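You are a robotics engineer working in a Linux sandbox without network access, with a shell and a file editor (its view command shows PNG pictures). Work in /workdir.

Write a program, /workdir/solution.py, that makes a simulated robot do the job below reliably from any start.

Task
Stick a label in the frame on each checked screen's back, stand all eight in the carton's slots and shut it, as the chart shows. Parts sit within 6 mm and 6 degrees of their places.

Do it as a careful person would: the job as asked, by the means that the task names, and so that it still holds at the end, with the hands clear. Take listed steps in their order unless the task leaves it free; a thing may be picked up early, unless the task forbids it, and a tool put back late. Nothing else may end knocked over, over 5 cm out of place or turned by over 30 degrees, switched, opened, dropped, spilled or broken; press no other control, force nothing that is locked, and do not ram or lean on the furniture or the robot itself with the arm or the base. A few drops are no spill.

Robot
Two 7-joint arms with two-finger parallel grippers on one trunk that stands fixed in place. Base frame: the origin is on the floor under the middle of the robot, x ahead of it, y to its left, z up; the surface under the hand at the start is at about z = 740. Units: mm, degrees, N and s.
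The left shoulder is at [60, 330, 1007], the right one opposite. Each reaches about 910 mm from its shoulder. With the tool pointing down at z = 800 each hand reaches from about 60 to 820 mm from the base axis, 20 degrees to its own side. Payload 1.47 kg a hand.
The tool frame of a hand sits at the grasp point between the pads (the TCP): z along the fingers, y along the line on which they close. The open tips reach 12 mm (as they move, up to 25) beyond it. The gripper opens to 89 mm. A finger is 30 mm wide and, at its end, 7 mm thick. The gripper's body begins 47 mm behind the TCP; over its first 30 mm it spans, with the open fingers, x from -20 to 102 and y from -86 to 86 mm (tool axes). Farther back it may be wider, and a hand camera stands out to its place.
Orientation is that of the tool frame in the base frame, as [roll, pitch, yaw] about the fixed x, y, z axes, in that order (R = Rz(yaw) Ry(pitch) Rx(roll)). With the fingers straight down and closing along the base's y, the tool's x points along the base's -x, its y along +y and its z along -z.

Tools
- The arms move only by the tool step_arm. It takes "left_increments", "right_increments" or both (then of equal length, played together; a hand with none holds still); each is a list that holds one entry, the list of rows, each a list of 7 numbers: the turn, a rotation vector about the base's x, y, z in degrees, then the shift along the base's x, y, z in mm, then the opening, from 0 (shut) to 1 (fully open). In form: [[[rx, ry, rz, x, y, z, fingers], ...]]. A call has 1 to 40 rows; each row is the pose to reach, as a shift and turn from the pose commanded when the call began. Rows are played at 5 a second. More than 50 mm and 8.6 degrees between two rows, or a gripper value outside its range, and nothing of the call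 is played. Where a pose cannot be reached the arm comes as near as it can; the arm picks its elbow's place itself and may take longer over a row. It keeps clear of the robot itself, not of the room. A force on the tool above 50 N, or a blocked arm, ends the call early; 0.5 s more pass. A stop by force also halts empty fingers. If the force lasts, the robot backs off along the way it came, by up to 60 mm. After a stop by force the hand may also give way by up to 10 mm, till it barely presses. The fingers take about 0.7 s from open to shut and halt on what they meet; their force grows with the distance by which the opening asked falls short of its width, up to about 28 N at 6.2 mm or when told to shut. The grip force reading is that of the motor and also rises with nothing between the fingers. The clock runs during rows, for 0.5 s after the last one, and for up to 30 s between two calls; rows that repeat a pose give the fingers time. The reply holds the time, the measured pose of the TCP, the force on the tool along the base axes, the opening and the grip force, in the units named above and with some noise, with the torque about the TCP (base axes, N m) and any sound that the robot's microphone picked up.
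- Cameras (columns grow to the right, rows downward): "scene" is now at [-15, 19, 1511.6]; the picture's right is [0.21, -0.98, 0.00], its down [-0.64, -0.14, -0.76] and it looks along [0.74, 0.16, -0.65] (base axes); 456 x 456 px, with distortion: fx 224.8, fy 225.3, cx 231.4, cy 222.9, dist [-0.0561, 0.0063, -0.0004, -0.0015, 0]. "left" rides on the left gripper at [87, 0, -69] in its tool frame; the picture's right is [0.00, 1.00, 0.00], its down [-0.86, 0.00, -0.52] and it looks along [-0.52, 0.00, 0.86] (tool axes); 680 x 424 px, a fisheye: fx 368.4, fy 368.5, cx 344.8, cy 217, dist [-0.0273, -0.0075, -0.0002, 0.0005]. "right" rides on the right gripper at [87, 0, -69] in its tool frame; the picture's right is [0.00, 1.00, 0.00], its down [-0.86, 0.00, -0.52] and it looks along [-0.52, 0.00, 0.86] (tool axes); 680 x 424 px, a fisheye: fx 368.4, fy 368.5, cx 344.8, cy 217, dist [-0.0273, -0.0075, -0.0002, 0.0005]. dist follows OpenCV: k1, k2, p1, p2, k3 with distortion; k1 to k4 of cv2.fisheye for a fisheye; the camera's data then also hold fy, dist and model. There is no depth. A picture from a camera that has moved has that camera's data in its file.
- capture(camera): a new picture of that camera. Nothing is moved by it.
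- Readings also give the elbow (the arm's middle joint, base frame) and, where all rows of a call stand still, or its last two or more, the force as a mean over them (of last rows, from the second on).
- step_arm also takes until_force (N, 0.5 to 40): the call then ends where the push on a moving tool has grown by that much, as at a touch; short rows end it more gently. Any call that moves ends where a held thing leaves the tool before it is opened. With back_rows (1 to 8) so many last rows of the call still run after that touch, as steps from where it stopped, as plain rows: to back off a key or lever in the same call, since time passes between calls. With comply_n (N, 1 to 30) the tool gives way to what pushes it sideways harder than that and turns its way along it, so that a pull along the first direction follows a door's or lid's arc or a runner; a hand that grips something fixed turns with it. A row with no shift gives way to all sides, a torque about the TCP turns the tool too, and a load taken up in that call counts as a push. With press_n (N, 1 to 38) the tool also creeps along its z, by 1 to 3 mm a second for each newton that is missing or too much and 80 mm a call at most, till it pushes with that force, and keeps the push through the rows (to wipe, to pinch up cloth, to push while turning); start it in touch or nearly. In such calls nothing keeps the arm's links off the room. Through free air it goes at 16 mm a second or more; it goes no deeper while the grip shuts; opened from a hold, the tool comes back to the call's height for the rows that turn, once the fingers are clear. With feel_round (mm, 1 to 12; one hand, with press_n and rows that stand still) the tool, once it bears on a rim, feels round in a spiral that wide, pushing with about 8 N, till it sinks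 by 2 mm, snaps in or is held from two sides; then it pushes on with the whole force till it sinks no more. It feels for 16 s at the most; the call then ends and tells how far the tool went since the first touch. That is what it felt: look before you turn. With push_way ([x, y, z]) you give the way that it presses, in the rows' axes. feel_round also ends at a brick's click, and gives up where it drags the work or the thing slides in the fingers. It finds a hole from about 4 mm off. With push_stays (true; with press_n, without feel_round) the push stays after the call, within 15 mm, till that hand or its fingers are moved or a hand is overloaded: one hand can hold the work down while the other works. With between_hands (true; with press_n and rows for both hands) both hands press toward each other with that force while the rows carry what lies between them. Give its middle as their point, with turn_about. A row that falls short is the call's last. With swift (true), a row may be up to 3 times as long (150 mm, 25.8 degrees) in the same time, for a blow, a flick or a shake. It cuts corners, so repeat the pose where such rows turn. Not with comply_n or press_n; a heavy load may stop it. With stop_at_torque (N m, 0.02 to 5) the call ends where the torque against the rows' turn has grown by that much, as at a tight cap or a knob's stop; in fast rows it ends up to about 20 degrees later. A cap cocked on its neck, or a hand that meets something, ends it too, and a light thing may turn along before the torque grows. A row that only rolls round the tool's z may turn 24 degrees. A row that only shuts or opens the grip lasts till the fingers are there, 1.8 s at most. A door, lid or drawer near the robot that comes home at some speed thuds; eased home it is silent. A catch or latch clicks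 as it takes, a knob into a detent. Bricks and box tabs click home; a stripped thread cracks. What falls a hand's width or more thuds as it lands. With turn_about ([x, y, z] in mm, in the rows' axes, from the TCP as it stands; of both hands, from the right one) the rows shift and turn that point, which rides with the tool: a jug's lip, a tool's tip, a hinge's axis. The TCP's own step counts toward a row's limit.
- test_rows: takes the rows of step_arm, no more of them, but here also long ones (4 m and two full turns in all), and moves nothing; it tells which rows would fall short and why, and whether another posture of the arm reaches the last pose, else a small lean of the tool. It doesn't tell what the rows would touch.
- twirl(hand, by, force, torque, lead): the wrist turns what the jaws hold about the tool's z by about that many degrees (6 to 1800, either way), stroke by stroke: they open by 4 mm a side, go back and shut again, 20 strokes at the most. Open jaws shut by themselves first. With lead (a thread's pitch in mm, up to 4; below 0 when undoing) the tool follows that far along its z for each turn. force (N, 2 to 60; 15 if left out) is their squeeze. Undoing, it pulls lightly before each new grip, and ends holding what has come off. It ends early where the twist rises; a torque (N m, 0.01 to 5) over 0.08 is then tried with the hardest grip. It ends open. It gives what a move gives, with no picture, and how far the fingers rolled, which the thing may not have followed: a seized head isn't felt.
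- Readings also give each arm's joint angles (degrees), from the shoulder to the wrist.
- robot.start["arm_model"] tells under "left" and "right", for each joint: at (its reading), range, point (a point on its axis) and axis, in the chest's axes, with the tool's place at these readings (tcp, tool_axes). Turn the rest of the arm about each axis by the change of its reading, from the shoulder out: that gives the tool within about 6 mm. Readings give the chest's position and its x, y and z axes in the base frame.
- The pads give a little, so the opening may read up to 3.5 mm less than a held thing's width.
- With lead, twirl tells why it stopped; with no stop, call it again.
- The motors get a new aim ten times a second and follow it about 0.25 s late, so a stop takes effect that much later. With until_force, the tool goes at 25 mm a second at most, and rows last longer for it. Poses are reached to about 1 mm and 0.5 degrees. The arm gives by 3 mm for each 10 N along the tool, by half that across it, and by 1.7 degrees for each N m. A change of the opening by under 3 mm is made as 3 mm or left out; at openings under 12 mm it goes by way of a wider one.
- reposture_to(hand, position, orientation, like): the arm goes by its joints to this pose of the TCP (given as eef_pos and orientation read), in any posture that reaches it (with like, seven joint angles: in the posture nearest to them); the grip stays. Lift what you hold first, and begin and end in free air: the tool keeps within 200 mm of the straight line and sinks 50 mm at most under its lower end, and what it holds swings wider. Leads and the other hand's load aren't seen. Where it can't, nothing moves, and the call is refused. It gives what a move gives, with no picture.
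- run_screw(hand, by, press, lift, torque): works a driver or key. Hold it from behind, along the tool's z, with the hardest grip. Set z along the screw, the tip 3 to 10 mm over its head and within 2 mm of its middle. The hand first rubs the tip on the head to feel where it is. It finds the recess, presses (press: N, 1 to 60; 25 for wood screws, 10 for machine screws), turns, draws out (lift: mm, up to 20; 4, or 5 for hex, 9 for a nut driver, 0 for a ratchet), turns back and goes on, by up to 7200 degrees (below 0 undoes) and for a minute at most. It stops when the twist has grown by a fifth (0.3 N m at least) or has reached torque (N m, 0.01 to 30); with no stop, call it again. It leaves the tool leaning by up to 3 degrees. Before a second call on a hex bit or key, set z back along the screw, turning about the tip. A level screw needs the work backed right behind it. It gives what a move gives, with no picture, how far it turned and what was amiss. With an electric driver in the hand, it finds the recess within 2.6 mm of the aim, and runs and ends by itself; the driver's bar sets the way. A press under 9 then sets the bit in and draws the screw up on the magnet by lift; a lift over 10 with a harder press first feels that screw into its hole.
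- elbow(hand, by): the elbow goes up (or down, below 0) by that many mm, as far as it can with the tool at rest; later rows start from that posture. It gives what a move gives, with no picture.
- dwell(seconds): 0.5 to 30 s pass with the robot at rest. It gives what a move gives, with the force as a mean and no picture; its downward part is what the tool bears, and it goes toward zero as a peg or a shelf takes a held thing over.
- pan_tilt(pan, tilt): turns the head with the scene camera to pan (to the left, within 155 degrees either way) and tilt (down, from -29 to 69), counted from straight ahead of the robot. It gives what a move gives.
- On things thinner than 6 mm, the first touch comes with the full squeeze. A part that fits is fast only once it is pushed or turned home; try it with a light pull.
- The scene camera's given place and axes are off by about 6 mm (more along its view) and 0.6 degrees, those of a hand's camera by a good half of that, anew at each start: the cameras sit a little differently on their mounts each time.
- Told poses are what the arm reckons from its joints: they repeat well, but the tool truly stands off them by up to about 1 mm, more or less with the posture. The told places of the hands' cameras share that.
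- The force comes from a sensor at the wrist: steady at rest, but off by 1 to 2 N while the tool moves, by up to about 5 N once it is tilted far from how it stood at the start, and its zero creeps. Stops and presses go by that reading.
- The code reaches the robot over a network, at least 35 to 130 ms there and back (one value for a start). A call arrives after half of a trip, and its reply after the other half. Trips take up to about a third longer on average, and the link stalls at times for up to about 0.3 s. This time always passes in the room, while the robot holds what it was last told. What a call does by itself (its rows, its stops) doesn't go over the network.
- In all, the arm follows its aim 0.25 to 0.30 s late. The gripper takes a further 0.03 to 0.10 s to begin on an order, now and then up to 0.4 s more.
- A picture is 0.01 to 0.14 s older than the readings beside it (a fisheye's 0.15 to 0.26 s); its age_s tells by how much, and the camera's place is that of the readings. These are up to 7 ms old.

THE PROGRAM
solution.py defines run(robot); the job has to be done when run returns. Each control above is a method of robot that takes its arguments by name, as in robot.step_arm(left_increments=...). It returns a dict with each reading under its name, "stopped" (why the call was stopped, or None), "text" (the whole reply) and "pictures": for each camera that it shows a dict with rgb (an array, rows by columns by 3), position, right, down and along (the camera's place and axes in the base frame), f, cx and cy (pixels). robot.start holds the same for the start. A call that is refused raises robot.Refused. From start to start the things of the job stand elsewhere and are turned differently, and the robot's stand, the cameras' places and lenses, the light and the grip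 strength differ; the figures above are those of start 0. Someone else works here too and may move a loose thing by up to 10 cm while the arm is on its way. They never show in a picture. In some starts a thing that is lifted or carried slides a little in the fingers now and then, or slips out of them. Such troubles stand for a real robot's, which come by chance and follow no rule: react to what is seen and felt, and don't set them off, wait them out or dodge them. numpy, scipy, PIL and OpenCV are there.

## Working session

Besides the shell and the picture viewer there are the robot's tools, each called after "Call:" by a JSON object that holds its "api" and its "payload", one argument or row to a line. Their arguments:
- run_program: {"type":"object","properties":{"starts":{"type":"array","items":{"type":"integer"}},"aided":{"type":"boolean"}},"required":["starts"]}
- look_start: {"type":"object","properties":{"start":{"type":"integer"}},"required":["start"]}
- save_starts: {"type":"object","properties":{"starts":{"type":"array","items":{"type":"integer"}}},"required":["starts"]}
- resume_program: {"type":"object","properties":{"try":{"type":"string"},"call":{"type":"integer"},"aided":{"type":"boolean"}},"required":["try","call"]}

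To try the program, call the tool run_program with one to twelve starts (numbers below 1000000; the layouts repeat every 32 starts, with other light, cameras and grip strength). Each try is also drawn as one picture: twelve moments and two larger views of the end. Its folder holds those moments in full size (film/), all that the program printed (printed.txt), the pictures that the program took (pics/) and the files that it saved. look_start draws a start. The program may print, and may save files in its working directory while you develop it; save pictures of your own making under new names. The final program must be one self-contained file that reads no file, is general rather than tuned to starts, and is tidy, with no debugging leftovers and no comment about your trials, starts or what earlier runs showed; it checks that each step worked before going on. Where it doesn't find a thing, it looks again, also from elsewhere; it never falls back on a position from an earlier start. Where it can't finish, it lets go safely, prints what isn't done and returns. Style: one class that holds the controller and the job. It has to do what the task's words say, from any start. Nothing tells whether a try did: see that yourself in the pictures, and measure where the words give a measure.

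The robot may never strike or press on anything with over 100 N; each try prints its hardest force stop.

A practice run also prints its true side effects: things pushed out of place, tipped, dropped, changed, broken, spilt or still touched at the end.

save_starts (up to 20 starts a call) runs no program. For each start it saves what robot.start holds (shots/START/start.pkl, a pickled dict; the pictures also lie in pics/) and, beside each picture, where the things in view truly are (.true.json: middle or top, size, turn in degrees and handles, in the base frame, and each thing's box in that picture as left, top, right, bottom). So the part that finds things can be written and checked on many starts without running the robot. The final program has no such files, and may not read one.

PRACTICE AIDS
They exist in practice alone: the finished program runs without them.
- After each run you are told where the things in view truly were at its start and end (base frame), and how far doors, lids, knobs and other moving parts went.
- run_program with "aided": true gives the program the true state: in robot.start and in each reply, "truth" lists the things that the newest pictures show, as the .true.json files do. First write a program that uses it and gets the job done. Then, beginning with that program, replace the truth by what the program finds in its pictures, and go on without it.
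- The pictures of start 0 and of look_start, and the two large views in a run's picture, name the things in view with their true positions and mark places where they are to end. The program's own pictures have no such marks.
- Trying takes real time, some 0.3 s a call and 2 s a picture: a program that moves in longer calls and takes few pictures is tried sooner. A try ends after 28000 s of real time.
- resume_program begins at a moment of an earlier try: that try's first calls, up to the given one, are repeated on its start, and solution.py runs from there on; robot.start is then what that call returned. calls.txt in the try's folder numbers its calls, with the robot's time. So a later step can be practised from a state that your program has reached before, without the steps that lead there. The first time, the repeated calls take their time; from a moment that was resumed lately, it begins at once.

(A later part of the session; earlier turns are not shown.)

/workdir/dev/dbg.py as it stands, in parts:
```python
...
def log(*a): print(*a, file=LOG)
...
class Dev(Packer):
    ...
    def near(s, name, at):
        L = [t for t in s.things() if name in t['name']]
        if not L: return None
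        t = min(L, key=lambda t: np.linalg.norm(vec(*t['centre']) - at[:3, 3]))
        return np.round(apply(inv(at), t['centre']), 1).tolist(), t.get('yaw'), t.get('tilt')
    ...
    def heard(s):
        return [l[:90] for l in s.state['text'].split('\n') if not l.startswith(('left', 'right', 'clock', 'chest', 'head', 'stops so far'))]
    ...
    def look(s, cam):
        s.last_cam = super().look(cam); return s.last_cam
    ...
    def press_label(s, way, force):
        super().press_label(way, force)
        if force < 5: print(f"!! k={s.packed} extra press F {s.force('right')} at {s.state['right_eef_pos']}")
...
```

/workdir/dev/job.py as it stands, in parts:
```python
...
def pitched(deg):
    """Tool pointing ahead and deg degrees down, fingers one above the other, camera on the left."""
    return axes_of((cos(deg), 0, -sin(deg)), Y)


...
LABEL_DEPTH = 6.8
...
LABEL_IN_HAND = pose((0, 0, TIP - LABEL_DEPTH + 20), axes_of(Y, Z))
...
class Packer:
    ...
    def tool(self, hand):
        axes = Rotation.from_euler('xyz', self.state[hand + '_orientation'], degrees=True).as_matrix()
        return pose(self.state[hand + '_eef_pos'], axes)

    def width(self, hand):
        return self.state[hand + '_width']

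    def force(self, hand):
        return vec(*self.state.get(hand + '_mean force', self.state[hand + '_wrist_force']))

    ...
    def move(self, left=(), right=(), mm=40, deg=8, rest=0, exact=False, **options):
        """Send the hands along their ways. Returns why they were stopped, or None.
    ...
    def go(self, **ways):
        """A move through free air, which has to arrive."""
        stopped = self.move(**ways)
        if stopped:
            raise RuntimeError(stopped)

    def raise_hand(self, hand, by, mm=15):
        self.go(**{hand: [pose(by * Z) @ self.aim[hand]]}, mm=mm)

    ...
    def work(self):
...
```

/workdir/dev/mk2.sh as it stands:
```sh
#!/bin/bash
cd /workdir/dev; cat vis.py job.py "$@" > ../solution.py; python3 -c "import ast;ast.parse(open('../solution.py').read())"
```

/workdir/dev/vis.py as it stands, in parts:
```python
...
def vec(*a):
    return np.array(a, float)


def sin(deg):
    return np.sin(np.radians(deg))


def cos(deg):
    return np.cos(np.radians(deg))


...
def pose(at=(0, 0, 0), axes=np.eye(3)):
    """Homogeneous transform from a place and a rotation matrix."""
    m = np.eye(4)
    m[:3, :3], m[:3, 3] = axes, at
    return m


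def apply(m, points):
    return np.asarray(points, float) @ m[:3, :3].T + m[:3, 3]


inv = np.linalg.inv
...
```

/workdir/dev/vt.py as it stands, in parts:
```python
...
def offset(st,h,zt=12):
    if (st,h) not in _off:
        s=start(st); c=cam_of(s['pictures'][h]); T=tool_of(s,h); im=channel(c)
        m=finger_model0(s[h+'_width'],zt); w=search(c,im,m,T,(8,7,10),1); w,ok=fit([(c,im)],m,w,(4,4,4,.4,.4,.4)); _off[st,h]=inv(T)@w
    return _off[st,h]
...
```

```bash
cd /workdir/dev; sed -n 255,395p job.py; cat x7.py; cat dbg.py
```

```text
            missing = force - (free - self.force(hand) @ way)
            if missing < 0.15 * force:
                return True
        return False

    # ------------------------------------------------------------------ finding the fixtures

    @staticmethod
    def mat_in(cam, near, span, step, yaws):
        """The pose of the blue mat in a picture, or None."""
        red, blue = channel(cam, RED), channel(cam, BLUE)
        image = 255 * blue / (red + blue + 10)
        mat, on_edge = fit([(cam, image)], MAT, search(cam, image, MAT, near, span, step, yaws), (10, 10, 0, 0, 0, 4))
        return mat if share(on_edge) > 0.55 else None

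    def find_mat(self):
        """Find the blue mat on the bench, which tells where to look for all else."""
        for camera, head in (('scene', None), ('left', None), ('right', None),
                             ('scene', (0, 50)), ('scene', (35, 45)), ('scene', (-35, 45))):
            if head:
                self.robot.pan_tilt(pan=head[0], tilt=head[1])
            self.mat = self.mat_in(self.look(camera), pose((450, 0, BENCH_HEIGHT)), (240, 400, 0), 8, range(-30, 31, 5))
            if self.mat is not None:
                return
        raise RuntimeError('the blue mat is not to be seen')

    def survey(self, hand, near, model, colours):
        """Set a hand's camera right by its own fingers, then find a row of things with it."""
        inward = -np.sign(near[1])
        for view, span in (((-110, 60 * inward, 240), 12), ((-130, 100 * inward, 270), 12), ((-80, 0, 240), 60)):
            self.go(**{hand: [(self.mat @ pose(near) @ pose(view, DOWN), WIDE)]}, rest=2)
            self.mount[hand] = np.eye(4)
            cam, tool, fingers = self.look(hand), self.tool(hand), finger_model(self.width(hand))
            image = channel(cam)
            seen, on_edge = fit([(cam, image)], fingers, search(cam, image, fingers, tool, (10, 8, 12)),
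                                (4, 4, 4, 0.4, 0.4, 0.4))
            if share(on_edge) < 0.8:
                continue
            self.mount[hand] = inv(seen) @ tool
            cam['pose'] = tool @ inv(seen) @ cam['pose']
            mat = self.mat_in(cam, self.mat, (30, 30, 0), 2, (-2, 0, 2))
            if mat is not None:
                self.mat = mat
            image = channel(cam, colours)
            row = search(cam, image, model, self.mat @ pose(near), (span, span, 0), 1.5, range(-4, 5, 2))
            row, on_edge = fit([(cam, image)], model, row, (5, 5, 0, 0, 0, 2))
            if share(on_edge) > 0.5:
                return row
        raise RuntimeError(f'the {hand} hand does not find its stock')

    def find_carton(self, filled):
        """Measure the carton afresh with the left camera; so many slots, from the back, hold screens."""
        height = 140 if self.held is None else 140 + 120 * abs(self.held[2, 0])
        model = CARTON[(CARTON[:, 0, 2] > -10) | (CARTON[:, 0, 0] < SLOT_PITCH * (4.5 - filled))]
        for view, span in (((-80, 10, height), 6), ((-60, 30, height + 20), 30), ((-90, 40, height + 70), 110)):
            self.go(left=[self.carton @ pose(view, DOWN_ACROSS)], rest=2)
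            cam = self.look('left')
            image = channel(cam)
            carton = search(cam, image, model, self.carton, (span, span, 0), 1 + span // 40, (-2, 0, 2))
            carton, on_edge = fit([(cam, image)], model, carton, (5, 5, 0, 0, 0, 2), 3)
            if share(on_edge) > 0.5:
                self.carton = carton
                return cam
        raise RuntimeError('the carton is not to be seen')

    # ------------------------------------------------------------------ taking and putting back

    @staticmethod
    def scoop(label, x, z):
        """The right tool, x ahead of and z above the free end of a label on the dispenser."""
        return label @ pose((x - 20, 0, z), pitched(45))

    def label_grip(self, label):
        """The right tool that takes a label levered up about its far end."""
        reach = 40 + TIP - LABEL_DEPTH
        return self.scoop(label, 40 - reach * cos(45), reach * sin(45))

    def grip_error(self):
        """How far labels have sat from the usual grip, which the next scoop allows for."""
        return np.clip(np.median(self.grip_errors, 0), -3, 3)

    def pick_label(self, k):
        """Take a label by the end that overhangs the dispenser, scooping from below."""
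        near = self.dispenser @ pose((0, LABEL_PITCH * (k - 3.5), 0))
        self.reposture('right', self.scoop(near, 0, 130), POSTURE_DISPENSER)
        for height in (60, 60, 80, 105):
            self.go(right=[(self.scoop(near, -13, height), 24)], rest=2, exact=True)
            cam = self.look('right')
            image = channel(cam, BLUE)
            label = search(cam, image, LABEL, near, (12, 12, 0), 1, range(-12, 13, 4))
            label, on_edge = fit([(cam, image)], LABEL, label, (5, 5, 0, 0, 0, 5))
            if share(on_edge) < 0.7:
                continue
            self.label_print = pattern(cam, apply(label, PRINT))
            aim = label @ pose(self.grip_error())
            self.go(right=[self.scoop(aim, -13, 50), self.scoop(aim, -13, 18.3)], mm=10, rest=1)
            self.go(right=[self.scoop(aim, -2.5, 18.3), self.label_grip(aim)], mm=4, rest=1, exact=True)
            self.go(right=[0], rest=1)
            self.label_home = aim
            stopped = self.lost() or self.move(right=[self.scoop(aim, 0, 130)], mm=15)
            if not stopped:
                return
            if self.label_home is not None:
                raise RuntimeError(stopped)
        raise RuntimeError('a label could not be taken')

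    def return_label(self):
        """Lay the held label on the dispenser again, far enough in to stay there."""
        self.reposture('right', self.scoop(self.label_home, 0, 130), POSTURE_DISPENSER)
        self.lay_label(self.label_home @ pose(14 * X), np.eye(4))
        self.raise_hand('right', 100)

    def slot(self, k):
        """A screen's pose in the k-th slot from the back."""
        return self.carton @ pose((SLOT_PITCH * (3.5 - k), 0, SEAT)) @ STANDING

    @staticmethod
    def screen_grip(slot):
        """The left tool in a screen's frame, leaning as far as the arm needs to reach the slot."""
        for lean in range(0, 50, 5):
            axes = axes_of(-Y, X) @ turn(Y, lean)
            grip = pose(vec(GRIP_ALONG, 37.5 - GRIP_DEPTH, -1.5) - TIP * axes[:, 2], axes)
            tool = pose((0, 0, HOVER)) @ slot @ grip
            arm = tool[:3, 3] - LEFT_SHOULDER
            along = arm @ tool[:3, 2]
            if np.hypot(along - 247, np.linalg.norm(arm - along * tool[:3, 2]) - 76) < 630:
                break
        return grip

    def pick_screen(self, k):
        """Take the k-th screen from the front out of the rack, by its top edge."""
        place = self.rack @ pose((RACK_PITCH * (k - 3.5), 0, 0))
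        grip = self.screen_grip(self.slot(k))
        self.reposture('left', self.rack @ pose((-40, 0, 217), DOWN_ACROSS), POSTURE_RACK)
        for view in ((-65, -10, 100), (-65, -10, 100), (-45, 0, 115), (-85, 0, 115), (-65, -10, 100)):
            self.go(left=[(place @ pose(view, DOWN_ACROSS), 16)], rest=2, exact=True)
            cam = self.look('left')
            image = channel(cam)
            screen = search(cam, image, SCREEN_TOP, place @ STANDING, (10, 0, 10))
            screen, on_edge = fit([(cam, image)], SCREEN_TOP, screen, (5, 0, 5, 1, 2, 0.3), 3)
            if share(on_edge) < 0.5:
class Exp(Dev):
    def lay_label(self, place, offset):
        place = place @ pose(np.mean(self.creeps, 0))
        depth = LABEL_DEPTH - offset[0, 3]
        askew = LABEL_IN_HAND @ pose((offset[0, 3], 0, 0)) @ inv(offset) @ inv(LABEL_IN_HAND)
        def at(pitch, gap, slope, x=0, z=0):
            axes = pitched(pitch)
            end = vec(20 - 40 * cos(slope) + x, 0, 40 * sin(slope) + z)
            return place @ pose(end + (depth - 23.2) * axes[:, 2] + gap / 2 * axes[:, 1], axes) @ askew, gap
        out = []
        def st(tag):
            F = self.force('right')[2]
            tip = apply(inv(place) @ self.tool('right'), (0, -self.width('right') / 2, 23.2))
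            self.look('right')
            c, yaw, t = self.near('label', place)
            out.append(f"{tag}:F{F:.1f} x{tip[0]:.1f} z{tip[2]:.1f} t{t} far{c[0] + 20 * cos(t):.1f}")
        self.go(right=[at(45, 0, 45, z=12)], mm=20, rest=1)
        self.go(right=[at(45, 0, 45, z=0.3)], mm=4, rest=1, exact=True)
        self.label_home = None
        g = (24, 20)[self.packed % 2]
        self.go(right=[g], rest=1)
        slope = np.degrees(np.arctan2(depth, g)) + 5
        self.go(right=[at(45, g, max(slope, 31)), at(60, g, slope + 3), at(75, g, slope), at(90, g, slope, 0.5)], mm=3, deg=5, rest=3); st('b90')
        ok = self.push('right', place[:3, :3] @ vec(-0.4, 0, -0.92), 5.5, 14); st(f'load{ok:d}')
        here = inv(place) @ self.aim['right']
        self.go(right=[pose((0, 0, 7)) @ self.aim['right']], mm=4); st('up')
        for x in (-15.5, 0):
            self.go(right=[(place @ pose((x, here[1, 3], 27), pitched(90)), 14)], mm=5, rest=3)
            if not self.push('right', -Z, 5.5, 12, 2):
                raise RuntimeError('the label could not be pressed on')
            self.go(right=[place @ pose((x, here[1, 3], 28), pitched(90))], mm=5)
        print(f'  g{g} d{depth:.1f}', ' | '.join(out))
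def run(robot):
    Exp(robot).work()


import pickle, traceback, time, os
np.set_printoptions(suppress=True, linewidth=200)
def six(m): return np.round(np.r_[m[:3, 3], Rotation.from_matrix(m[:3, :3]).as_rotvec(degrees=True)], 1)
def sx(m, idx=(0, 1, 2, 3, 4, 5)): return '[' + ' '.join(f'{a:g}' for a in six(m)[list(idx)] + 0.0) + ']'
LOG = open('log.txt', 'a', buffering=1)
def log(*a): print(*a, file=LOG)
_fit, _match = fit, match
NUM = [0]; LAST = {}; LOW = {}
def low(name, v): LOW[name] = min(LOW.get(name, 9), round(float(v), 2))
def fit(views, model, where, spread, reach=5.0):
    w, ok = _fit(views, model, where, spread, reach)
    name = next((k for k, v in globals().items() if v is model), 'other')
    NUM[0] += 1; LAST[name] = w, share(ok); low(name, share(ok))
    pickle.dump(dict(cam=views[0][0], model=model, prior=where, pose=w, ok=ok), open(f'f{NUM[0]:03d}_{name}.pkl', 'wb'))
    log(f'  fit {NUM[0]} {name} {sx(w)} share {share(ok):.2f}')
    return w, ok
def match(cam, points, shades, where, span, yaw):
    w, sc = _match(cam, points, shades, where, span, yaw)
    NUM[0] += 1; LAST['match'] = w, sc, inv(where) @ w; low('match', sc)
    pickle.dump(dict(cam=cam, points=points, shades=shades, prior=where, pose=w), open(f'f{NUM[0]:03d}_match.pkl', 'wb'))
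    log(f'  match {NUM[0]} {sx(inv(where) @ w)} score {sc:.2f}')
    return w, sc
class Dev(Packer):
    errs = []
    def things(s):
        T = s.state.get('truth') or []
        return T['things'] if isinstance(T, dict) else T
    def near(s, name, at):
        L = [t for t in s.things() if name in t['name']]
        if not L: return None
        t = min(L, key=lambda t: np.linalg.norm(vec(*t['centre']) - at[:3, 3]))
        return np.round(apply(inv(at), t['centre']), 1).tolist(), t.get('yaw'), t.get('tilt')
    def q(s, h): return [round(a) for a in s.state[h + '_joint angles']]
    def heard(s):
        return [l[:90] for l in s.state['text'].split('\n') if not l.startswith(('left', 'right', 'clock', 'chest', 'head', 'stops so far'))]
    def who(s): return '/'.join(f.name for f in traceback.extract_stack() if f.name not in ('run', 'work', 'do_job', 'go', 'move', 'play', 'who', '<module>', 'reposture') and 'solution' in f.filename)
    def play(s, plan, options):
        r = super().play(plan, options)
        if (r and not ('changed by' in r and 'lower_screen' in s.who() and s.tool('left')[2, 3] < 837 and abs(s.held[2, 0]) < .05)) or [h for h in s.heard() if not h.startswith('stopped')]:
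            m = f"!! t={s.state['clock']:.0f} k={s.packed} {s.who()} {(r or '').replace('stopped in row', 'row').replace('the force on the tool', 'F')[:52]} {[h for h in s.heard() if not h.startswith('stopped')]} w {s.width('left')} {s.width('right')} at {[s.state[h + '_eef_pos'] for h in plan]}"
            print(m); log(m)
        for h in plan:
            log(f"t={s.state['clock']:.1f} {s.who()} {h} {s.state[h + '_eef_pos']} err {sx(inv(plan[h][-1][0]) @ s.tool(h))} F {s.force(h)} w {s.width(h)} q {s.q(h)}")
        return r
    def reposture(s, h, goal, like):
        try: super().reposture(h, goal, like)
        finally:
            log(f"t={s.state['clock']:.1f} {s.who()} repost {h} err {sx(inv(goal) @ s.tool(h))} {s.q(h)}")
            if s.heard(): print('!! repost', s.who(), s.heard())
    def look(s, cam):
        s.last_cam = super().look(cam); return s.last_cam
    def keep(s, name):
        NUM[0] += 1
        c = dict(s.last_cam); c['tools'] = {h: s.tool(h) for h in HANDS}; c['carton'] = s.carton
        pickle.dump(c, open(f's{NUM[0]:03d}_{name}.pkl', 'wb'))
    def snap(s, cam, name):
        s.look(cam); s.keep(name)
    def save(s, name):
        pickle.dump({k: v for k, v in s.__dict__.items() if k not in ('robot', 'state', 'last_cam')}, open(f'state_{name}.pkl', 'wb'))
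        log(f"STATE {name} t={s.state['clock']:.1f}")
    def inspect_label(s):
        s.off = super().inspect_label(); s.offsc = LAST['match'][1]; return s.off
    def inspect_screen(s):
        r = super().inspect_screen()
        sh, sw = s.slide(); log(f'  slide {sh:.1f} {sw:.1f} {sx(inv(s.as_gripped) @ s.held, (0, 1, 5))}')
        if (sh > 4.5 or sw > 5) and 'secure' in s.who(): print(f"!! t={s.state['clock']:.0f} k={s.packed} {s.who()} slide {sx(inv(s.as_gripped) @ s.held, (0, 1, 5))}")
        return r
    def pick_label(s, k):
        s.save(f'cycle{k}'); super().pick_label(k)
    def stick_label(s, k):
        super().stick_label(k)
        log(f"LABEL {k} lean {np.degrees(np.arcsin(abs(s.as_gripped[2, 0]))):.0f} held {sx(inv(s.as_gripped) @ s.held, (0, 1, 5))} inhand {sx(s.off, (0, 1, 5))} {s.offsc:.2f} -> label {sx(LAST['match'][2], (0, 1, 5))} {LAST['match'][1]:.2f}")
        s.errs.append(sx(LAST['match'][2], (0, 1, 5)))
    def press_label(s, way, force):
        super().press_label(way, force)
        if force < 5: print(f"!! k={s.packed} extra press F {s.force('right')} at {s.state['right_eef_pos']}")
    def fold_flaps(s):
        s.save('flaps'); super().fold_flaps()
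    def shut_lid(s):
        s.save('lid'); super().shut_lid()
    def flap_is_in(s, h, side):
        r = super().flap_is_in(h, side); s.keep(f'flap_{h}'); log('FLAP', h, r)
        if not r: print('!! flap', h)
        return r
    def lid_is_shut(s):
        r = super().lid_is_shut(); s.keep('lid'); log('LID', r)
        if not r: print('!! lid not shut')
        return r
    def report(s):
        print('labels', ' '.join(s.errs)); print('low', LOW, f"t={s.state['clock']:.0f}"); super().report()
def run(robot):
    Dev(robot).work()
```

```bash
cd /workdir/dev; cat vis.py; cat vt.py; ls /workdir /workdir/tries 2>/dev/null | head -80
```

```text
import cv2
import numpy as np
from scipy.spatial.transform import Rotation

X, Y, Z = np.eye(3)


def vec(*a):
    return np.array(a, float)


def sin(deg):
    return np.sin(np.radians(deg))


def cos(deg):
    return np.cos(np.radians(deg))


def turn(axis, deg=1.0):
    """Rotation matrix for deg degrees about axis."""
    return Rotation.from_rotvec(np.asarray(axis, float) * deg, degrees=True).as_matrix()


def turn_between(a, b):
    """Rotation vector (degrees, outer axes) that takes orientation a to b."""
    return Rotation.from_matrix(b @ a.T).as_rotvec(degrees=True)


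def pose(at=(0, 0, 0), axes=np.eye(3)):
    """Homogeneous transform from a place and a rotation matrix."""
    m = np.eye(4)
    m[:3, :3], m[:3, 3] = axes, at
    return m


def apply(m, points):
    return np.asarray(points, float) @ m[:3, :3].T + m[:3, 3]


inv = np.linalg.inv


def project(cam, points):
    """Pixels at which base-frame points show in a picture."""
    c = apply(inv(cam['pose']), points)
    k = cam['dist']
    if cam['model'] == 'fisheye':
        r = np.hypot(c[..., 0], c[..., 1]) + 1e-9
        t = np.arctan2(r, c[..., 2])
        s = t * (1 + k[0] * t**2 + k[1] * t**4 + k[2] * t**6 + k[3] * t**8) / r
    else:
        depth = np.maximum(c[..., 2], 1e-3)
        r2 = np.minimum((c[..., 0]**2 + c[..., 1]**2) / depth**2, 4)
        s = (1 + k[0] * r2 + k[1] * r2**2) / depth
    return np.stack([cam['cx'] + cam['f'] * c[..., 0] * s, cam['cy'] + cam['fy'] * c[..., 1] * s], -1)


def sample(image, uv):
    """Interpolated values of an image; NaN outside it."""
    flat = uv.reshape(-1, 2).astype(np.float32)
    pad = np.zeros((-len(flat) % 1000, 2), np.float32)
    values = cv2.remap(image, np.r_[flat, pad].reshape(-1, 1000, 2), None, cv2.INTER_LINEAR,
                       borderValue=(np.nan,) * 4)
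    return values.reshape(-1, *image.shape[2:])[:len(flat)].reshape(*uv.shape[:-1], *image.shape[2:])


def channel(cam, weights=(1, 1, 1)):
    """A lightly smoothed mix of the picture's colours."""
    mix = cam['rgb'].astype(np.float32) @ np.float32(weights) / np.sum(weights)
    return cv2.GaussianBlur(mix.astype(np.float32), (0, 0), 0.7)


def edge(a, b, bright, step=2.0):
    """Model of a straight edge: rows of (point, direction, way to its brighter side)."""
    a, b = vec(*a), vec(*b)
    length = np.linalg.norm(b - a)
    n = max(2, round(length / step))
    return np.array([(a + (b - a) * (i + 0.5) / n, (b - a) / length, bright) for i in range(n)], float)


def in_picture(cam, model, where):
    """Pixels of a model's points, and the unit normals toward the brighter side."""
    point, along, bright = model[:, 0], model[:, 1], model[:, 2]
    uv = project(cam, apply(where, point))
    tangent = project(cam, apply(where, point + 0.2 * along)) - uv
    normal = tangent[:, ::-1] * (1, -1) / (np.linalg.norm(tangent, axis=1, keepdims=True) + 1e-9)
    side = project(cam, apply(where, point + 0.2 * bright)) - uv
    return uv, normal * np.sign(np.sum(normal * side, 1, keepdims=True))


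def scan(cam, image, model, where, shifts, gap=2.0):
    """How well the model's edges match the picture, for each shift in the model's axes."""
    _, normal = in_picture(cam, model, where)
    uv = project(cam, apply(where, model[None, :, 0] + shifts[:, None]))
    light, dark = sample(image, uv + gap * normal), sample(image, uv - gap * normal)
    return np.nan_to_num(np.clip((light - dark) / (light + dark + 10) / 0.08, -1, 1)).mean(1)


def search(cam, image, model, where, span, step=1.0, yaws=(0,)):
    """The best matching pose on a grid of shifts (within span) and turns about the model's z."""
    grid = np.meshgrid(*[np.arange(-s, s + step / 2, step) for s in span])
    shifts = np.stack(grid, -1).reshape(-1, 3)
    best = (-2, where)
    for yaw in yaws:
        turned = where @ pose(axes=turn(Z, yaw))
        score = scan(cam, image, model, turned, shifts)
        if score.max() > best[0]:
            best = score.max(), turned @ pose(shifts[score.argmax()])
    return best[1]


def fit(views, model, where, spread, reach=5.0):
    """Refine a model's pose on the edges in one or more (picture, channel) views.

    spread: how far each of the three shifts and three turns may be off. Returns the
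    pose and, for each point in each view, 1 if it lies on an edge, 0 if not, NaN if unseen.
    """
    spread = vec(*spread)
    x = np.zeros(6)

    def placed(x):
        return where @ pose(x[:3] * spread[:3], turn(x[3:] * spread[3:]))

    for r in (reach, reach, 3, 3, 2, 2):
        offsets = np.arange(-r - 1, r + 1.01, 0.5)
        slopes, misses, found = [], [], []
        for cam, image in views:
            uv, normal = in_picture(cam, model, placed(x))
            line = uv[:, None] + normal[:, None] * offsets[:, None]
            aside = normal[:, None, ::-1] * (1, -1)
            profile = sum(sample(image, line + k * aside) for k in (-1.2, 0, 1.2)) / 3
            seen = np.isfinite(profile).all(1)
            profile = np.nan_to_num(profile)
            rise = (profile[:, 2:] - profile[:, :-2]) / (profile.mean(1, keepdims=True) + 10)
            k = 1 + (rise * np.exp(-(offsets[1:-1] / (2 * r))**2))[:, 1:-1].argmax(1)
            a, b, c = (rise[np.arange(len(k)), k + d] for d in (-1, 0, 1))
            misses.append(offsets[k + 1] + 0.25 * np.clip((a - c) / np.minimum(a - 2 * b + c, -1e-6), -2, 2))
            found.append(np.where(seen, np.clip(b / 0.04 - 0.5, 0, 1), np.nan))
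            moved = [project(cam, apply(placed(x + 0.01 * d), model[:, 0])) - uv for d in np.eye(6)]
            slopes.append(np.sum(np.stack(moved, 1) * normal[:, None], 2) / 0.01)
        slope, miss, found = np.concatenate(slopes), np.concatenate(misses), np.concatenate(found)
        dx = np.zeros(6)
        for scale in (r, r / 2, r / 4, 0.5):
            weight = np.nan_to_num(found) / (1 + ((miss - slope @ dx) / scale)**2)**2
            dx = np.linalg.solve(slope.T @ (slope * weight[:, None]) + np.eye(6), slope.T @ (weight * miss) - x)
        x += dx
    return placed(x), np.where(np.isnan(found), np.nan, (found > 0.5) & (np.abs(miss - slope @ dx) < 1))


def share(on_edge):
    """The part of a model's points that were seen on an edge."""
    return np.nansum(on_edge) / len(on_edge)


def pattern(cam, points):
    """The print on a grid of points (rows, columns), free of shading along the rows."""
    shades = np.log(np.nan_to_num(sample(channel(cam), project(cam, points))) + 10)
    shades -= shades.mean(-2, keepdims=True)
    return shades / (shades.std((-2, -1), keepdims=True) + 0.005)


def match(cam, points, wanted, where, span, yaw):
    """Find a flat pattern near a pose. Returns its pose and the correlation."""
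    for step, across, yaws in ((1.0, span, np.arange(-yaw, yaw + 1, 3)), (0.25, 1, np.arange(-2.5, 2.6, 0.5))):
        line = np.arange(-across, across + step / 2, step)
        shifts = np.stack(np.meshgrid(line, line, [0]), -1).reshape(-1, 3)
        best = (-2, where)
        for angle in yaws:
            turned = where @ pose(axes=turn(Z, angle))
            score = (pattern(cam, apply(turned, points + shifts[:, None, None])) * wanted).mean((1, 2))
            if score.max() > best[0]:
                best = score.max(), turned @ pose(shifts[score.argmax()])
        where = best[1]
    return where, best[0]


def rectangle(x, y, half_x, half_y, inside=1, step=2.0, trim=1.5):
    """Edges of a rectangle in the plane z = 0 that is brighter (1) or darker (-1) than its ground."""
    a, b = half_x - trim, half_y - trim
    return np.concatenate(
        [edge((x + s * half_x, y - b, 0), (x + s * half_x, y + b, 0), -s * inside * X, step) for s in (1, -1)]
        + [edge((x - a, y + s * half_y, 0), (x + a, y + s * half_y, 0), -s * inside * Y, step) for s in (1, -1)])


def moved(model, m):
    """An edge model carried along by a transform."""
    out = model @ m[:3, :3].T
    out[:, 0] += m[:3, 3]
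    return out
import sys; sys.path.insert(0,'/workdir/dev')
from vis import *
import pickle, glob
from PIL import Image, ImageDraw
def cam_of(p):
    c=dict(p); c['pose']=pose(p['position'],np.array([p['right'],p['down'],p['along']]).T); return c
def tool_of(r,h): return pose(r[h+'_eef_pos'],Rotation.from_euler('xyz',r[h+'_orientation'],degrees=True).as_matrix())
def start(i): return pickle.load(open(f'/workdir/shots/{i}/start.pkl','rb'))
def snap(run,name): return cam_of(pickle.load(open(glob.glob(f'/workdir/runs/{run}*/snap_{name}.pkl')[0],'rb')))
def draw(cam,items,box=None,s=2,g=0.7,pad=25):
    P=[project(cam,apply(w,m[:,0])) for m,w,*_ in items]
    H,W=cam['rgb'].shape[:2]
    if box is None:
        A=np.concatenate(P); box=(max(0,int(A[:,0].min()-pad)),max(0,int(A[:,1].min()-pad)),min(W,int(A[:,0].max()+pad)),min(H,int(A[:,1].max()+pad)))
    im=Image.fromarray((255*(cam['rgb']/255.)**g).astype('uint8')).crop(box); im=im.resize((int(im.width*s),int(im.height*s)),Image.LANCZOS); d=ImageDraw.Draw(im)
    for uv,it in zip(P,items):
        ok=it[2] if len(it)>2 else np.ones(len(uv))
        for (u,v),o in zip(uv,ok):
            u,v=(u+.5-box[0])*s,(v+.5-box[1])*s
            d.ellipse([u-1,v-1,u+1,v+1],fill=(0,255,0) if o==1 else (255,0,0))
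    return im.rotate(180) if cam['model']=='fisheye' else im
def stack(ims,cols=1,out='out'):
    ims=[Image.fromarray(i) if isinstance(i,np.ndarray) else i for i in ims]
    w=max(i.width for i in ims);h=max(i.height for i in ims)
    W=Image.new('RGB',(w*cols,h*((len(ims)+cols-1)//cols)))
    for i,m in enumerate(ims): W.paste(m,((i%cols)*w,(i//cols)*h))
    W.save(f'/workdir/pics/{out}.png')
def six(m): return np.round(np.r_[m[:3,3],Rotation.from_matrix(m[:3,:3]).as_rotvec(degrees=True)],2)
np.set_printoptions(suppress=True,linewidth=200)
def finger_model0(w,zt=12,a=15,t=7.5,b=15):
    m=[]
    for s in (1,-1):
        i,o=s*w/2,s*(w/2+t)
        m+=[edge((a,i+s*2.2,zt),(a,o-s*.8,zt),Z,.4),edge((a,o,zt-1),(a,o,zt-10),s*Y,.8),edge((b-3,i,zt),(-b+3,i,zt),-s*Y,2),edge((-b,i,zt-3),(-b,i,zt-30),-s*Y,2.5)]
    return np.concatenate(m)
_off={}
def offset(st,h,zt=12):
    if (st,h) not in _off:
        s=start(st); c=cam_of(s['pictures'][h]); T=tool_of(s,h); im=channel(c)
        m=finger_model0(s[h+'_width'],zt); w=search(c,im,m,T,(8,7,10),1); w,ok=fit([(c,im)],m,w,(4,4,4,.4,.4,.4)); _off[st,h]=inv(T)@w
    return _off[st,h]
def fixed(c,T,off):
    c=dict(c); c['pose']=T@inv(off)@inv(T)@c['pose']; return c
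def csnap(run,st,h,name):
    c=snap(f'{run}_start{st}',name); return fixed(c,tool_of(c['readings'],h),offset(st,h))
def cstart(st,h):
    s=start(st); return fixed(cam_of(s['pictures'][h]),tool_of(s,h),offset(st,h))
PAD={0:(460,150),1:(360,150),2:(410,50),6:(410,50),10:(410,50),3:(460,100),11:(460,100),4:(410,-50),5:(510,150),7:(410,100),8:(410,0),9:(460,50),15:(460,50),12:(360,100),13:(510,0),14:(410,150)}
def shifted(m,d):
    m=m.copy(); m[:,0]+=d; return m
def ortho(c,where,ur,vr,s,g=0.7):
    U,W=np.meshgrid(np.arange(ur[0],ur[1],1/s),np.arange(vr[0],vr[1],1/s))
    m=project(c,apply(where,np.stack([U,W,0*U],-1))).astype('float32')
    im=cv2.remap(c['rgb'],m[...,0],m[...,1],cv2.INTER_CUBIC)
    im=Image.fromarray((255*(im/255.)**g).astype('uint8'));d=ImageDraw.Draw(im,'RGBA')
    for a in range(int(np.ceil(ur[0]/10))*10,int(ur[1]),10):
        d.line([((a-ur[0])*s,0),((a-ur[0])*s,im.height)],fill=(0,255,0,50));d.text(((a-ur[0])*s+1,0),str(a),fill=(255,255,0))
    for a in range(int(np.ceil(vr[0]/10))*10,int(vr[1]),10):
        d.line([(0,(a-vr[0])*s),(im.width,(a-vr[0])*s)],fill=(0,255,0,50));d.text((0,(a-vr[0])*s+1),str(a),fill=(255,255,0))
    return im
def F(run,n): return pickle.load(open(glob.glob(f'/workdir/runs/{run}/f{n:03d}_*.pkl')[0],'rb'))
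exec(open('/workdir/dev/job.py').read())
/workdir:
dev
pics
runs
shots
solution.py
start0
```

```bash
cd /workdir/runs; ls | tr '\n' ' '; echo; for r in $(ls | grep -E '^03[0-5]'); do if grep -q ' g[0-9][0-9]' $r/printed.txt; then echo == $r; grep ' g[0-9][0-9]' $r/printed.txt | cut -c1-420; fi; done
```

```text
002_start1 003_start0 004_start0 005_start0 006_start0 007_start0 008_start0 009_start0 010_start0 011_start0 012_start0 013_start0 014_start0 014_start12 015_start12 016_start0 017_start12 017_start13 018_start0 019_start0 020_start0 021_start1 021_start12 021_start2 021_start3 021_start4 021_start5 022_start0 022_start13 023_start0 024_start0 024_start13 025_start0 025_start13 026_start12 026_start5 027_start12 028_start12 028_start5 029_start1 029_start12 030_start1 030_start14 031_start5 032_start4 033_start4 034_start4 035_start4 036_start14 036_start34 036_start4 036_start45 037_start3 037_start36 037_start7 
== 030_start1
  g24 d8.6 b90:F0.3 x-16.2 z8.2 t25 far20.0 | load1:F5.7 x-18.7 z0.3 t0 far20.8 | up:F0.1 x-20.1 z4.0 t0 far21.8
  g20 d8.6 b90:F0.6 x-14.1 z9.7 t29 far21.4 | load1:F5.8 x-18.3 z0.9 t0 far22.9 | up:F-0.1 x-19.0 z5.1 t0 far23.9
  g24 d6.0 b90:F0.3 x-17.3 z7.3 t20 far20.8 | load1:F5.5 x-19.8 z1.6 t5 far19.9 | up:F0.6 x-20.4 z6.9 t0 far20.0
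  g20 d6.3 b90:F0.6 x-16.4 z8.5 t22 far21.0 | load1:F5.4 x-19.8 z0.7 t1 far22.5 | up:F0.2 x-20.6 z4.5 t0 far22.5
  g24 d7.5 b90:F0.4 x-16.1 z7.4 t22 far20.8 | load1:F5.8 x-19.6 z0.5 t1 far23.2 | up:F0.4 x-19.9 z4.9 t0 far23.3
  g20 d6.3 b90:F0.2 x-16.4 z9.0 t23 far20.0 | load1:F5.5 x-18.8 z1.1 t1 far22.5 | up:F0.1 x-20.1 z5.5 t1 far23.5
  g24 d7.3 b90:F0.3 x-16.8 z7.9 t24 far19.9 | load1:F5.1 x-19.2 z0.1 t1 far22.6 | up:F0.0 x-20.4 z4.6 t0 far22.6
  g20 d7.5 b90:F0.5 x-15.5 z9.7 t26 far20.7 | load1:F5.2 x-18.5 z0.2 t1 far21.7 | up:F0.1 x-20.1 z4.6 t1 far22.7
== 030_start14
  g24 d6.5 b90:F0.3 x-16.8 z7.8 t21 far19.6 | load1:F4.9 x-20.2 z1.7 t4 far18.9 | up:F0.2 x-20.4 z6.5 t1 far19.9
  g20 d7.0 b90:F0.6 x-16.5 z9.7 t25 far19.5 | load1:F5.8 x-19.9 z0.7 t1 far18.3 | up:F0.2 x-20.5 z6.1 t0 far19.3
  g24 d6.5 b90:F0.0 x-17.4 z7.2 t20 far20.2 | load1:F5.1 x-19.5 z1.4 t6 far19.2 | up:F0.3 x-20.4 z5.9 t1 far20.3
  g20 d6.8 b90:F0.4 x-16.9 z9.2 t24 far19.4 | load1:F5.4 x-20.0 z0.4 t1 far19.0 | up:F0.3 x-21.4 z4.9 t1 far20.0
```

```bash
cd /workdir/dev; cat x6.py | head -60; cat hts.py
```

```text
class Exp(Dev):
    def lay_label(self, place, offset):
        place = place @ pose(np.mean(self.creeps, 0))
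        depth = LABEL_DEPTH - offset[0, 3]
        askew = LABEL_IN_HAND @ pose((offset[0, 3], 0, 0)) @ inv(offset) @ inv(LABEL_IN_HAND)
        def at(pitch, gap, slope, x=0, z=0):
            axes = pitched(pitch)
            end = vec(20 - 40 * cos(slope) + x, 0, 40 * sin(slope) + z)
            return place @ pose(end + (depth - 23.2) * axes[:, 2] + gap / 2 * axes[:, 1], axes) @ askew, gap
        out = []
        def st(tag):
            self.look('right')
            c, yaw, t = self.near('label', place)
            out.append(f"{tag}:t{t} far{c[0] + 20 * cos(t):.1f} y{c[1]:.0f}/{(yaw + 180) % 180 - 90:.0f}")
        self.go(right=[at(45, 0, 45, z=12)], mm=20, rest=1)
        self.go(right=[at(45, 0, 45, z=0.3)], mm=4, rest=1, exact=True)
        self.label_home = None
        g = (24, 19)[self.packed % 2]
        self.go(right=[g], rest=1); st('open')
        slope = np.degrees(np.arctan2(depth, g)) + 6
        self.go(right=[at(45, g, max(slope, 32)), at(60, g, slope), at(75, g, slope), at(90, g, slope)], mm=3, deg=5, rest=3); st('b90')
        free = self.force('right')[2]
        while 40 * sin(slope) - depth > 2.5:
            slope -= 2
            self.go(right=[at(90, g, slope)], rest=3)
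            if self.force('right')[2] - free > 1.2: break
        st(f"load{self.force('right')[2] - free:.1f} z{40 * sin(slope) - depth:.1f}")
        self.go(right=[g + 8], rest=1); st('off')
        here = inv(place) @ self.aim['right']
        for x, gap in ((here[0, 3], g + 8), (-3, 14)):
            self.go(right=[(place @ pose((x, here[1, 3], 27), pitched(90)), gap)], mm=5, rest=3)
            if not self.push('right', -Z, 5.5, 12, 2):
                raise RuntimeError('the label could not be pressed on')
            self.go(right=[place @ pose((x, here[1, 3], 28), pitched(90))], mm=5)
        print(f'  g{g} d{depth:.1f}', ' | '.join(out))
def run(robot):
    Exp(robot).work()
import sys,re,glob
for r in sorted(glob.glob(f'/workdir/runs/{sys.argv[1]}*')):
    L=open(r+'/log.txt').read().split('\n')
    z0=None; out=[]; cur=[]
    for i,l in enumerate(L):
        m=re.search(r'fit \d+ SCREEN \[(\S+) (\S+) (\S+)',l)
        if m and not cur: z0=float(m[3])
        if 'press_label/push' in l and not l.startswith('!!') and 'press_label/push' not in L[i+1]:
            m=re.search(r'right \[(\S+), (\S+), (\S+)\]',l); cur.append(round(float(m[3])-22.8-z0,1))
            if 'lay_label' in L[i+1] and 'err' in L[i+1]: cur.append('F'+re.search(r'F \[.*?(\S+)\s*\]',L[i+1])[1])
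        if l.startswith('LABEL'):
            out.append(f"d{6.8-float(re.search(r'inhand .(.*?) ',l)[1]):.1f} "+','.join(map(str,cur))); cur=[]
    print(r.split('/')[-1],' | '.join(out))
```

```bash
cd /workdir/dev; cat > x9.py <<'EOF'
class Exp(Dev):
    def lay_label(self, place, offset):
        place = place @ pose(np.median(self.creeps, 0))
        depth = LABEL_DEPTH - offset[0, 3]
        askew = LABEL_IN_HAND @ pose((offset[0, 3], 0, 0)) @ inv(offset) @ inv(LABEL_IN_HAND)
        def at(pitch, gap, slope, x=0, z=0):
            axes = pitched(pitch)
            end = vec(20 - 40 * cos(slope) + x, 0, 40 * sin(slope) + z)
            return place @ pose(end + (depth - 23.2) * axes[:, 2] + gap / 2 * axes[:, 1], axes) @ askew, gap
        F0 = [0]
        def st(tag):
            F = self.force('right') - F0[0]; w = self.width('right'); ff = self.state['right_finger_force']
            tcp = apply(inv(place) @ self.tool('right'), (0, 0, 23.2))
            aim = apply(inv(place) @ self.aim['right'], (0, 0, 23.2))
            self.look('right')
            c, yaw, t = self.near('label', place)
            log(f"X {tag:8s} Fx{F[0]:.1f} Fz{F[2]:.1f} w{w} ff{ff} aim {aim[0]:.1f},{aim[2]:.1f} tcp {tcp[0]:.1f},{tcp[2]:.1f} low {tcp[0] - w / 2:.1f} | t{t} c {c[0]},{c[2]} near {c[0] - 20 * cos(t):.1f} far {c[0] + 20 * cos(t):.1f}")
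        v = self.packed % 4
        log(f'X --- k{self.packed} v{v} depth {depth:.1f}')
        self.go(right=[at(45, 0, 45, z=12)], mm=20, rest=1)
        self.go(right=[at(45, 0, 45, z=0.3)], mm=4, rest=1, exact=True)
        self.label_home = None
        g = (24, 24, 20, 20)[v]
        self.go(right=[g], rest=1)
        slope = np.degrees(np.arctan2(depth, g)) + 5
        self.go(right=[at(45, g, max(slope, 31)), at(60, g, slope + 3), at(75, g, slope), at(90, g, slope, 0.5)], mm=3, deg=5, rest=3)
        F0[0] = self.force('right'); st('b90')
        for i in range(10):
            self.go(right=[pose((-0.25, 0, -1)) @ self.aim['right']], rest=3); st('down')
            if self.force('right')[2] - F0[0][2] > 2: break
        if v in (0, 2):
            for more in (3.5, 7, 10.5):
                self.go(right=[g + more], rest=3); st('open')
        else:
            a = self.aim['right']
            stopped = self.move(right=[(a, g), (a, g), (a, g + 3.5), (a, g + 3.5), (a, g + 3.5), (a, g + 7), (a, g + 7), (a, g + 7)], rest=3, press_n=3); st('pressn')
            log('X', stopped, self.heard())
            self.aim['right'] = self.tool('right')
        for i in range(10):
            self.go(right=[pose((0, 0, -1)) @ self.aim['right']], rest=3); st('down')
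            if self.force('right')[2] - F0[0][2] > 4: break
        self.raise_hand('right', 8, mm=4); st('up')
        self.go(right=[(place @ pose((-15.5, 0, 27), pitched(90)), 14)], mm=5, rest=3)
        self.press_label(-Z, 5.5); st('p2')
        self.raise_hand('right', 8, mm=4); st('up')
    def stow_screen(self, k):
        if k == 3: raise RuntimeError('enough')
        super().stow_screen(k)
    def let_go(self): pass
def run(robot):
    Exp(robot).work()
EOF
./mk2.sh dbg.py x9.py
```

```text
(no output)
```

Call:
{"api": "run_program", "payload": {
  "starts": [4,7],
  "aided": true
}}

```text
start 4: the program ran to its end; ended at 404 s after 309 calls; force stops 0; side effects: lcd is still touched; picture: runs/038_start4/film.png
truly, at the start (base frame, mm): checked screen middle [405.0, 230.0, 783.0], turned 0.0 degrees; stock label middle [487.0, -228.0, 815.0], turned -90.0 degrees; checked screen middle [435.0, 230.0, 783.0], turned 0.0 degrees; stock label middle [487.0, -260.0, 815.0], turned -90.0 degrees; checked screen middle [465.0, 230.0, 783.0], turned 0.0 degrees; stock label middle [487.0, -292.0, 815.0], turned -90.0 degrees; checked screen middle [495.0, 230.0, 783.0], turned 0.0 degrees; stock label middle [487.0, -324.0, 815.0], turned -90.0 degrees; checked screen middle [525.0, 230.0, 783.0], turned 0.0 degrees; stock label middle [487.0, -356.0, 815.0], turned -90.0 degrees; checked screen middle [555.0, 230.0, 783.0], turned 0.0 degrees; stock label middle [487.0, -388.0, 815.0], turned -90.0 degrees; checked screen middle [585.0, 230.0, 783.0], turned 0.0 degrees; stock label middle [487.0, -420.0, 815.0], turned -90.0 degrees; checked screen middle [615.0, 230.0, 783.0], turned 0.0 degrees; stock label middle [487.0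, -452.0, 815.0], turned -90.0 degrees
truly, at the end (base frame, mm): checked screen middle [610.0, -51.0, 781.0], turned 180.0 degrees; stock label middle [487.0, -228.0, 815.0], turned -90.0 degrees; checked screen middle [594.0, -50.0, 781.0], turned 179.0 degrees; stock label middle [487.0, -260.0, 815.0], turned -90.0 degrees; checked screen middle [578.0, -50.0, 781.0], turned 180.0 degrees; stock label middle [487.0, -292.0, 815.0], turned -90.0 degrees; checked screen middle [401.0, -31.0, 1000.0], turned -86.0 degrees; stock label middle [487.0, -324.0, 815.0], turned -90.0 degrees; checked screen middle [525.0, 230.0, 783.0], turned 0.0 degrees; stock label middle [406.0, -21.0, 1001.0], turned -87.0 degrees; checked screen middle [555.0, 230.0, 783.0], turned 0.0 degrees; stock label middle [577.0, -54.0, 790.0], turned 90.0 degrees; checked screen middle [585.0, 230.0, 783.0], turned 0.0 degrees; stock label middle [592.0, -55.0, 791.0], turned 84.0 degrees; checked screen middle [615.0, 230.0, 783.0], turned 0.0 degrees; stock label middle [609.0, -53.0, 790.0], turned -172.0 degrees
Stopped: enough.
labels [1.7 0.6 0.5] [4 1 0] [3.3 0.6 -0.5] [4.6 1.5 -0.5]
low {'MAT': 0.98, 'other': 0.9, 'RACK_ROW': 0.82, 'LABEL_ROW': 0.99, 'LABEL': 0.98, 'SCREEN_TOP': 0.67, 'SCREEN': 0.74, 'match': 0.94} t=404
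Not done: 4 screens have no label; 5 screens are not in their slots; the dust flaps are not folded in; the lid is not shut.

start 7: the program ran to its end; ended at 413 s after 308 calls; force stops 0; side effects: lcd is still touched; picture: runs/038_start7/film.png
truly, at the start (base frame, mm): checked screen middle [405.0, 380.0, 783.0], turned 0.0 degrees; stock label middle [487.0, -78.0, 815.0], turned -90.0 degrees; checked screen middle [435.0, 380.0, 783.0], turned 0.0 degrees; stock label middle [487.0, -110.0, 815.0], turned -90.0 degrees; checked screen middle [465.0, 380.0, 783.0], turned 0.0 degrees; stock label middle [487.0, -142.0, 815.0], turned -90.0 degrees; checked screen middle [495.0, 380.0, 783.0], turned 0.0 degrees; stock label middle [487.0, -174.0, 815.0], turned -90.0 degrees; checked screen middle [525.0, 380.0, 783.0], turned 0.0 degrees; stock label middle [487.0, -206.0, 815.0], turned -90.0 degrees; checked screen middle [555.0, 380.0, 783.0], turned 0.0 degrees; stock label middle [487.0, -238.0, 815.0], turned -90.0 degrees; checked screen middle [585.0, 380.0, 783.0], turned 0.0 degrees; stock label middle [487.0, -270.0, 815.0], turned -90.0 degrees; checked screen middle [615.0, 380.0, 783.0], turned 0.0 degrees; stock label middle [487.0, -302.0, 815.0], turned -90.0 degrees
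truly, at the end (base frame, mm): checked screen middle [609.0, 98.0, 781.0], turned 179.0 degrees; stock label middle [487.0, -78.0, 815.0], turned -90.0 degrees; checked screen middle [594.0, 100.0, 781.0], turned 0.0 degrees; stock label middle [487.0, -110.0, 815.0], turned -90.0 degrees; checked screen middle [579.0, 99.0, 781.0], turned 179.0 degrees; stock label middle [487.0, -142.0, 815.0], turned -90.0 degrees; checked screen middle [399.0, -28.0, 1000.0], turned -90.0 degrees; stock label middle [487.0, -174.0, 815.0], turned -90.0 degrees; checked screen middle [525.0, 380.0, 783.0], turned 0.0 degrees; stock label middle [400.0, -19.0, 1002.0], turned -89.0 degrees; checked screen middle [555.0, 380.0, 783.0], turned 0.0 degrees; stock label middle [577.0, 103.0, 791.0], turned 98.0 degrees; stock label middle [592.0, 99.0, 790.0], turned 88.0 degrees; stock label middle [607.0, 97.0, 791.0], turned -96.0 degrees; slotted screen carton right dust flap middle [554.0, -3.0, 837.0], turned to 142.0 degrees (shut 0.0, open 150.0); slotted screen carton lid middle [663.0, 100.0, 880.0], turned to 125.0 degrees (shut 0.0, open 175.0)
truly, parts that move: slotted screen carton right dust flap turns from 0 (shut) to 150 (open) degrees: 142 at the start, 142 to 142 on the way, 142 at the end; slotted screen carton lid turns from 0 (shut) to 175 (open) degrees: 125 at the start, 125 to 125 on the way, 125 at the end
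!! t=283 k=2 stick_label/stick_label/lay_label row 5 (right hand): the held thing left the tool; th [] w 2.9 13.7 at [[413.9, -59.8, 956.9]]
Stopped: enough.
labels [0.7 1.3 0.5] [1.3 0.2 -0.5] [-3.5 1.2 0] [1 0.4 -0.5]
low {'MAT': 0.82, 'other': 0.72, 'RACK_ROW': 0.6, 'LABEL_ROW': 0.98, 'LABEL': 0.98, 'SCREEN_TOP': 0.67, 'SCREEN': 0.72, 'match': 0.92} t=413
Not done: 4 screens have no label; 5 screens are not in their slots; the dust flaps are not folded in; the lid is not shut.
```

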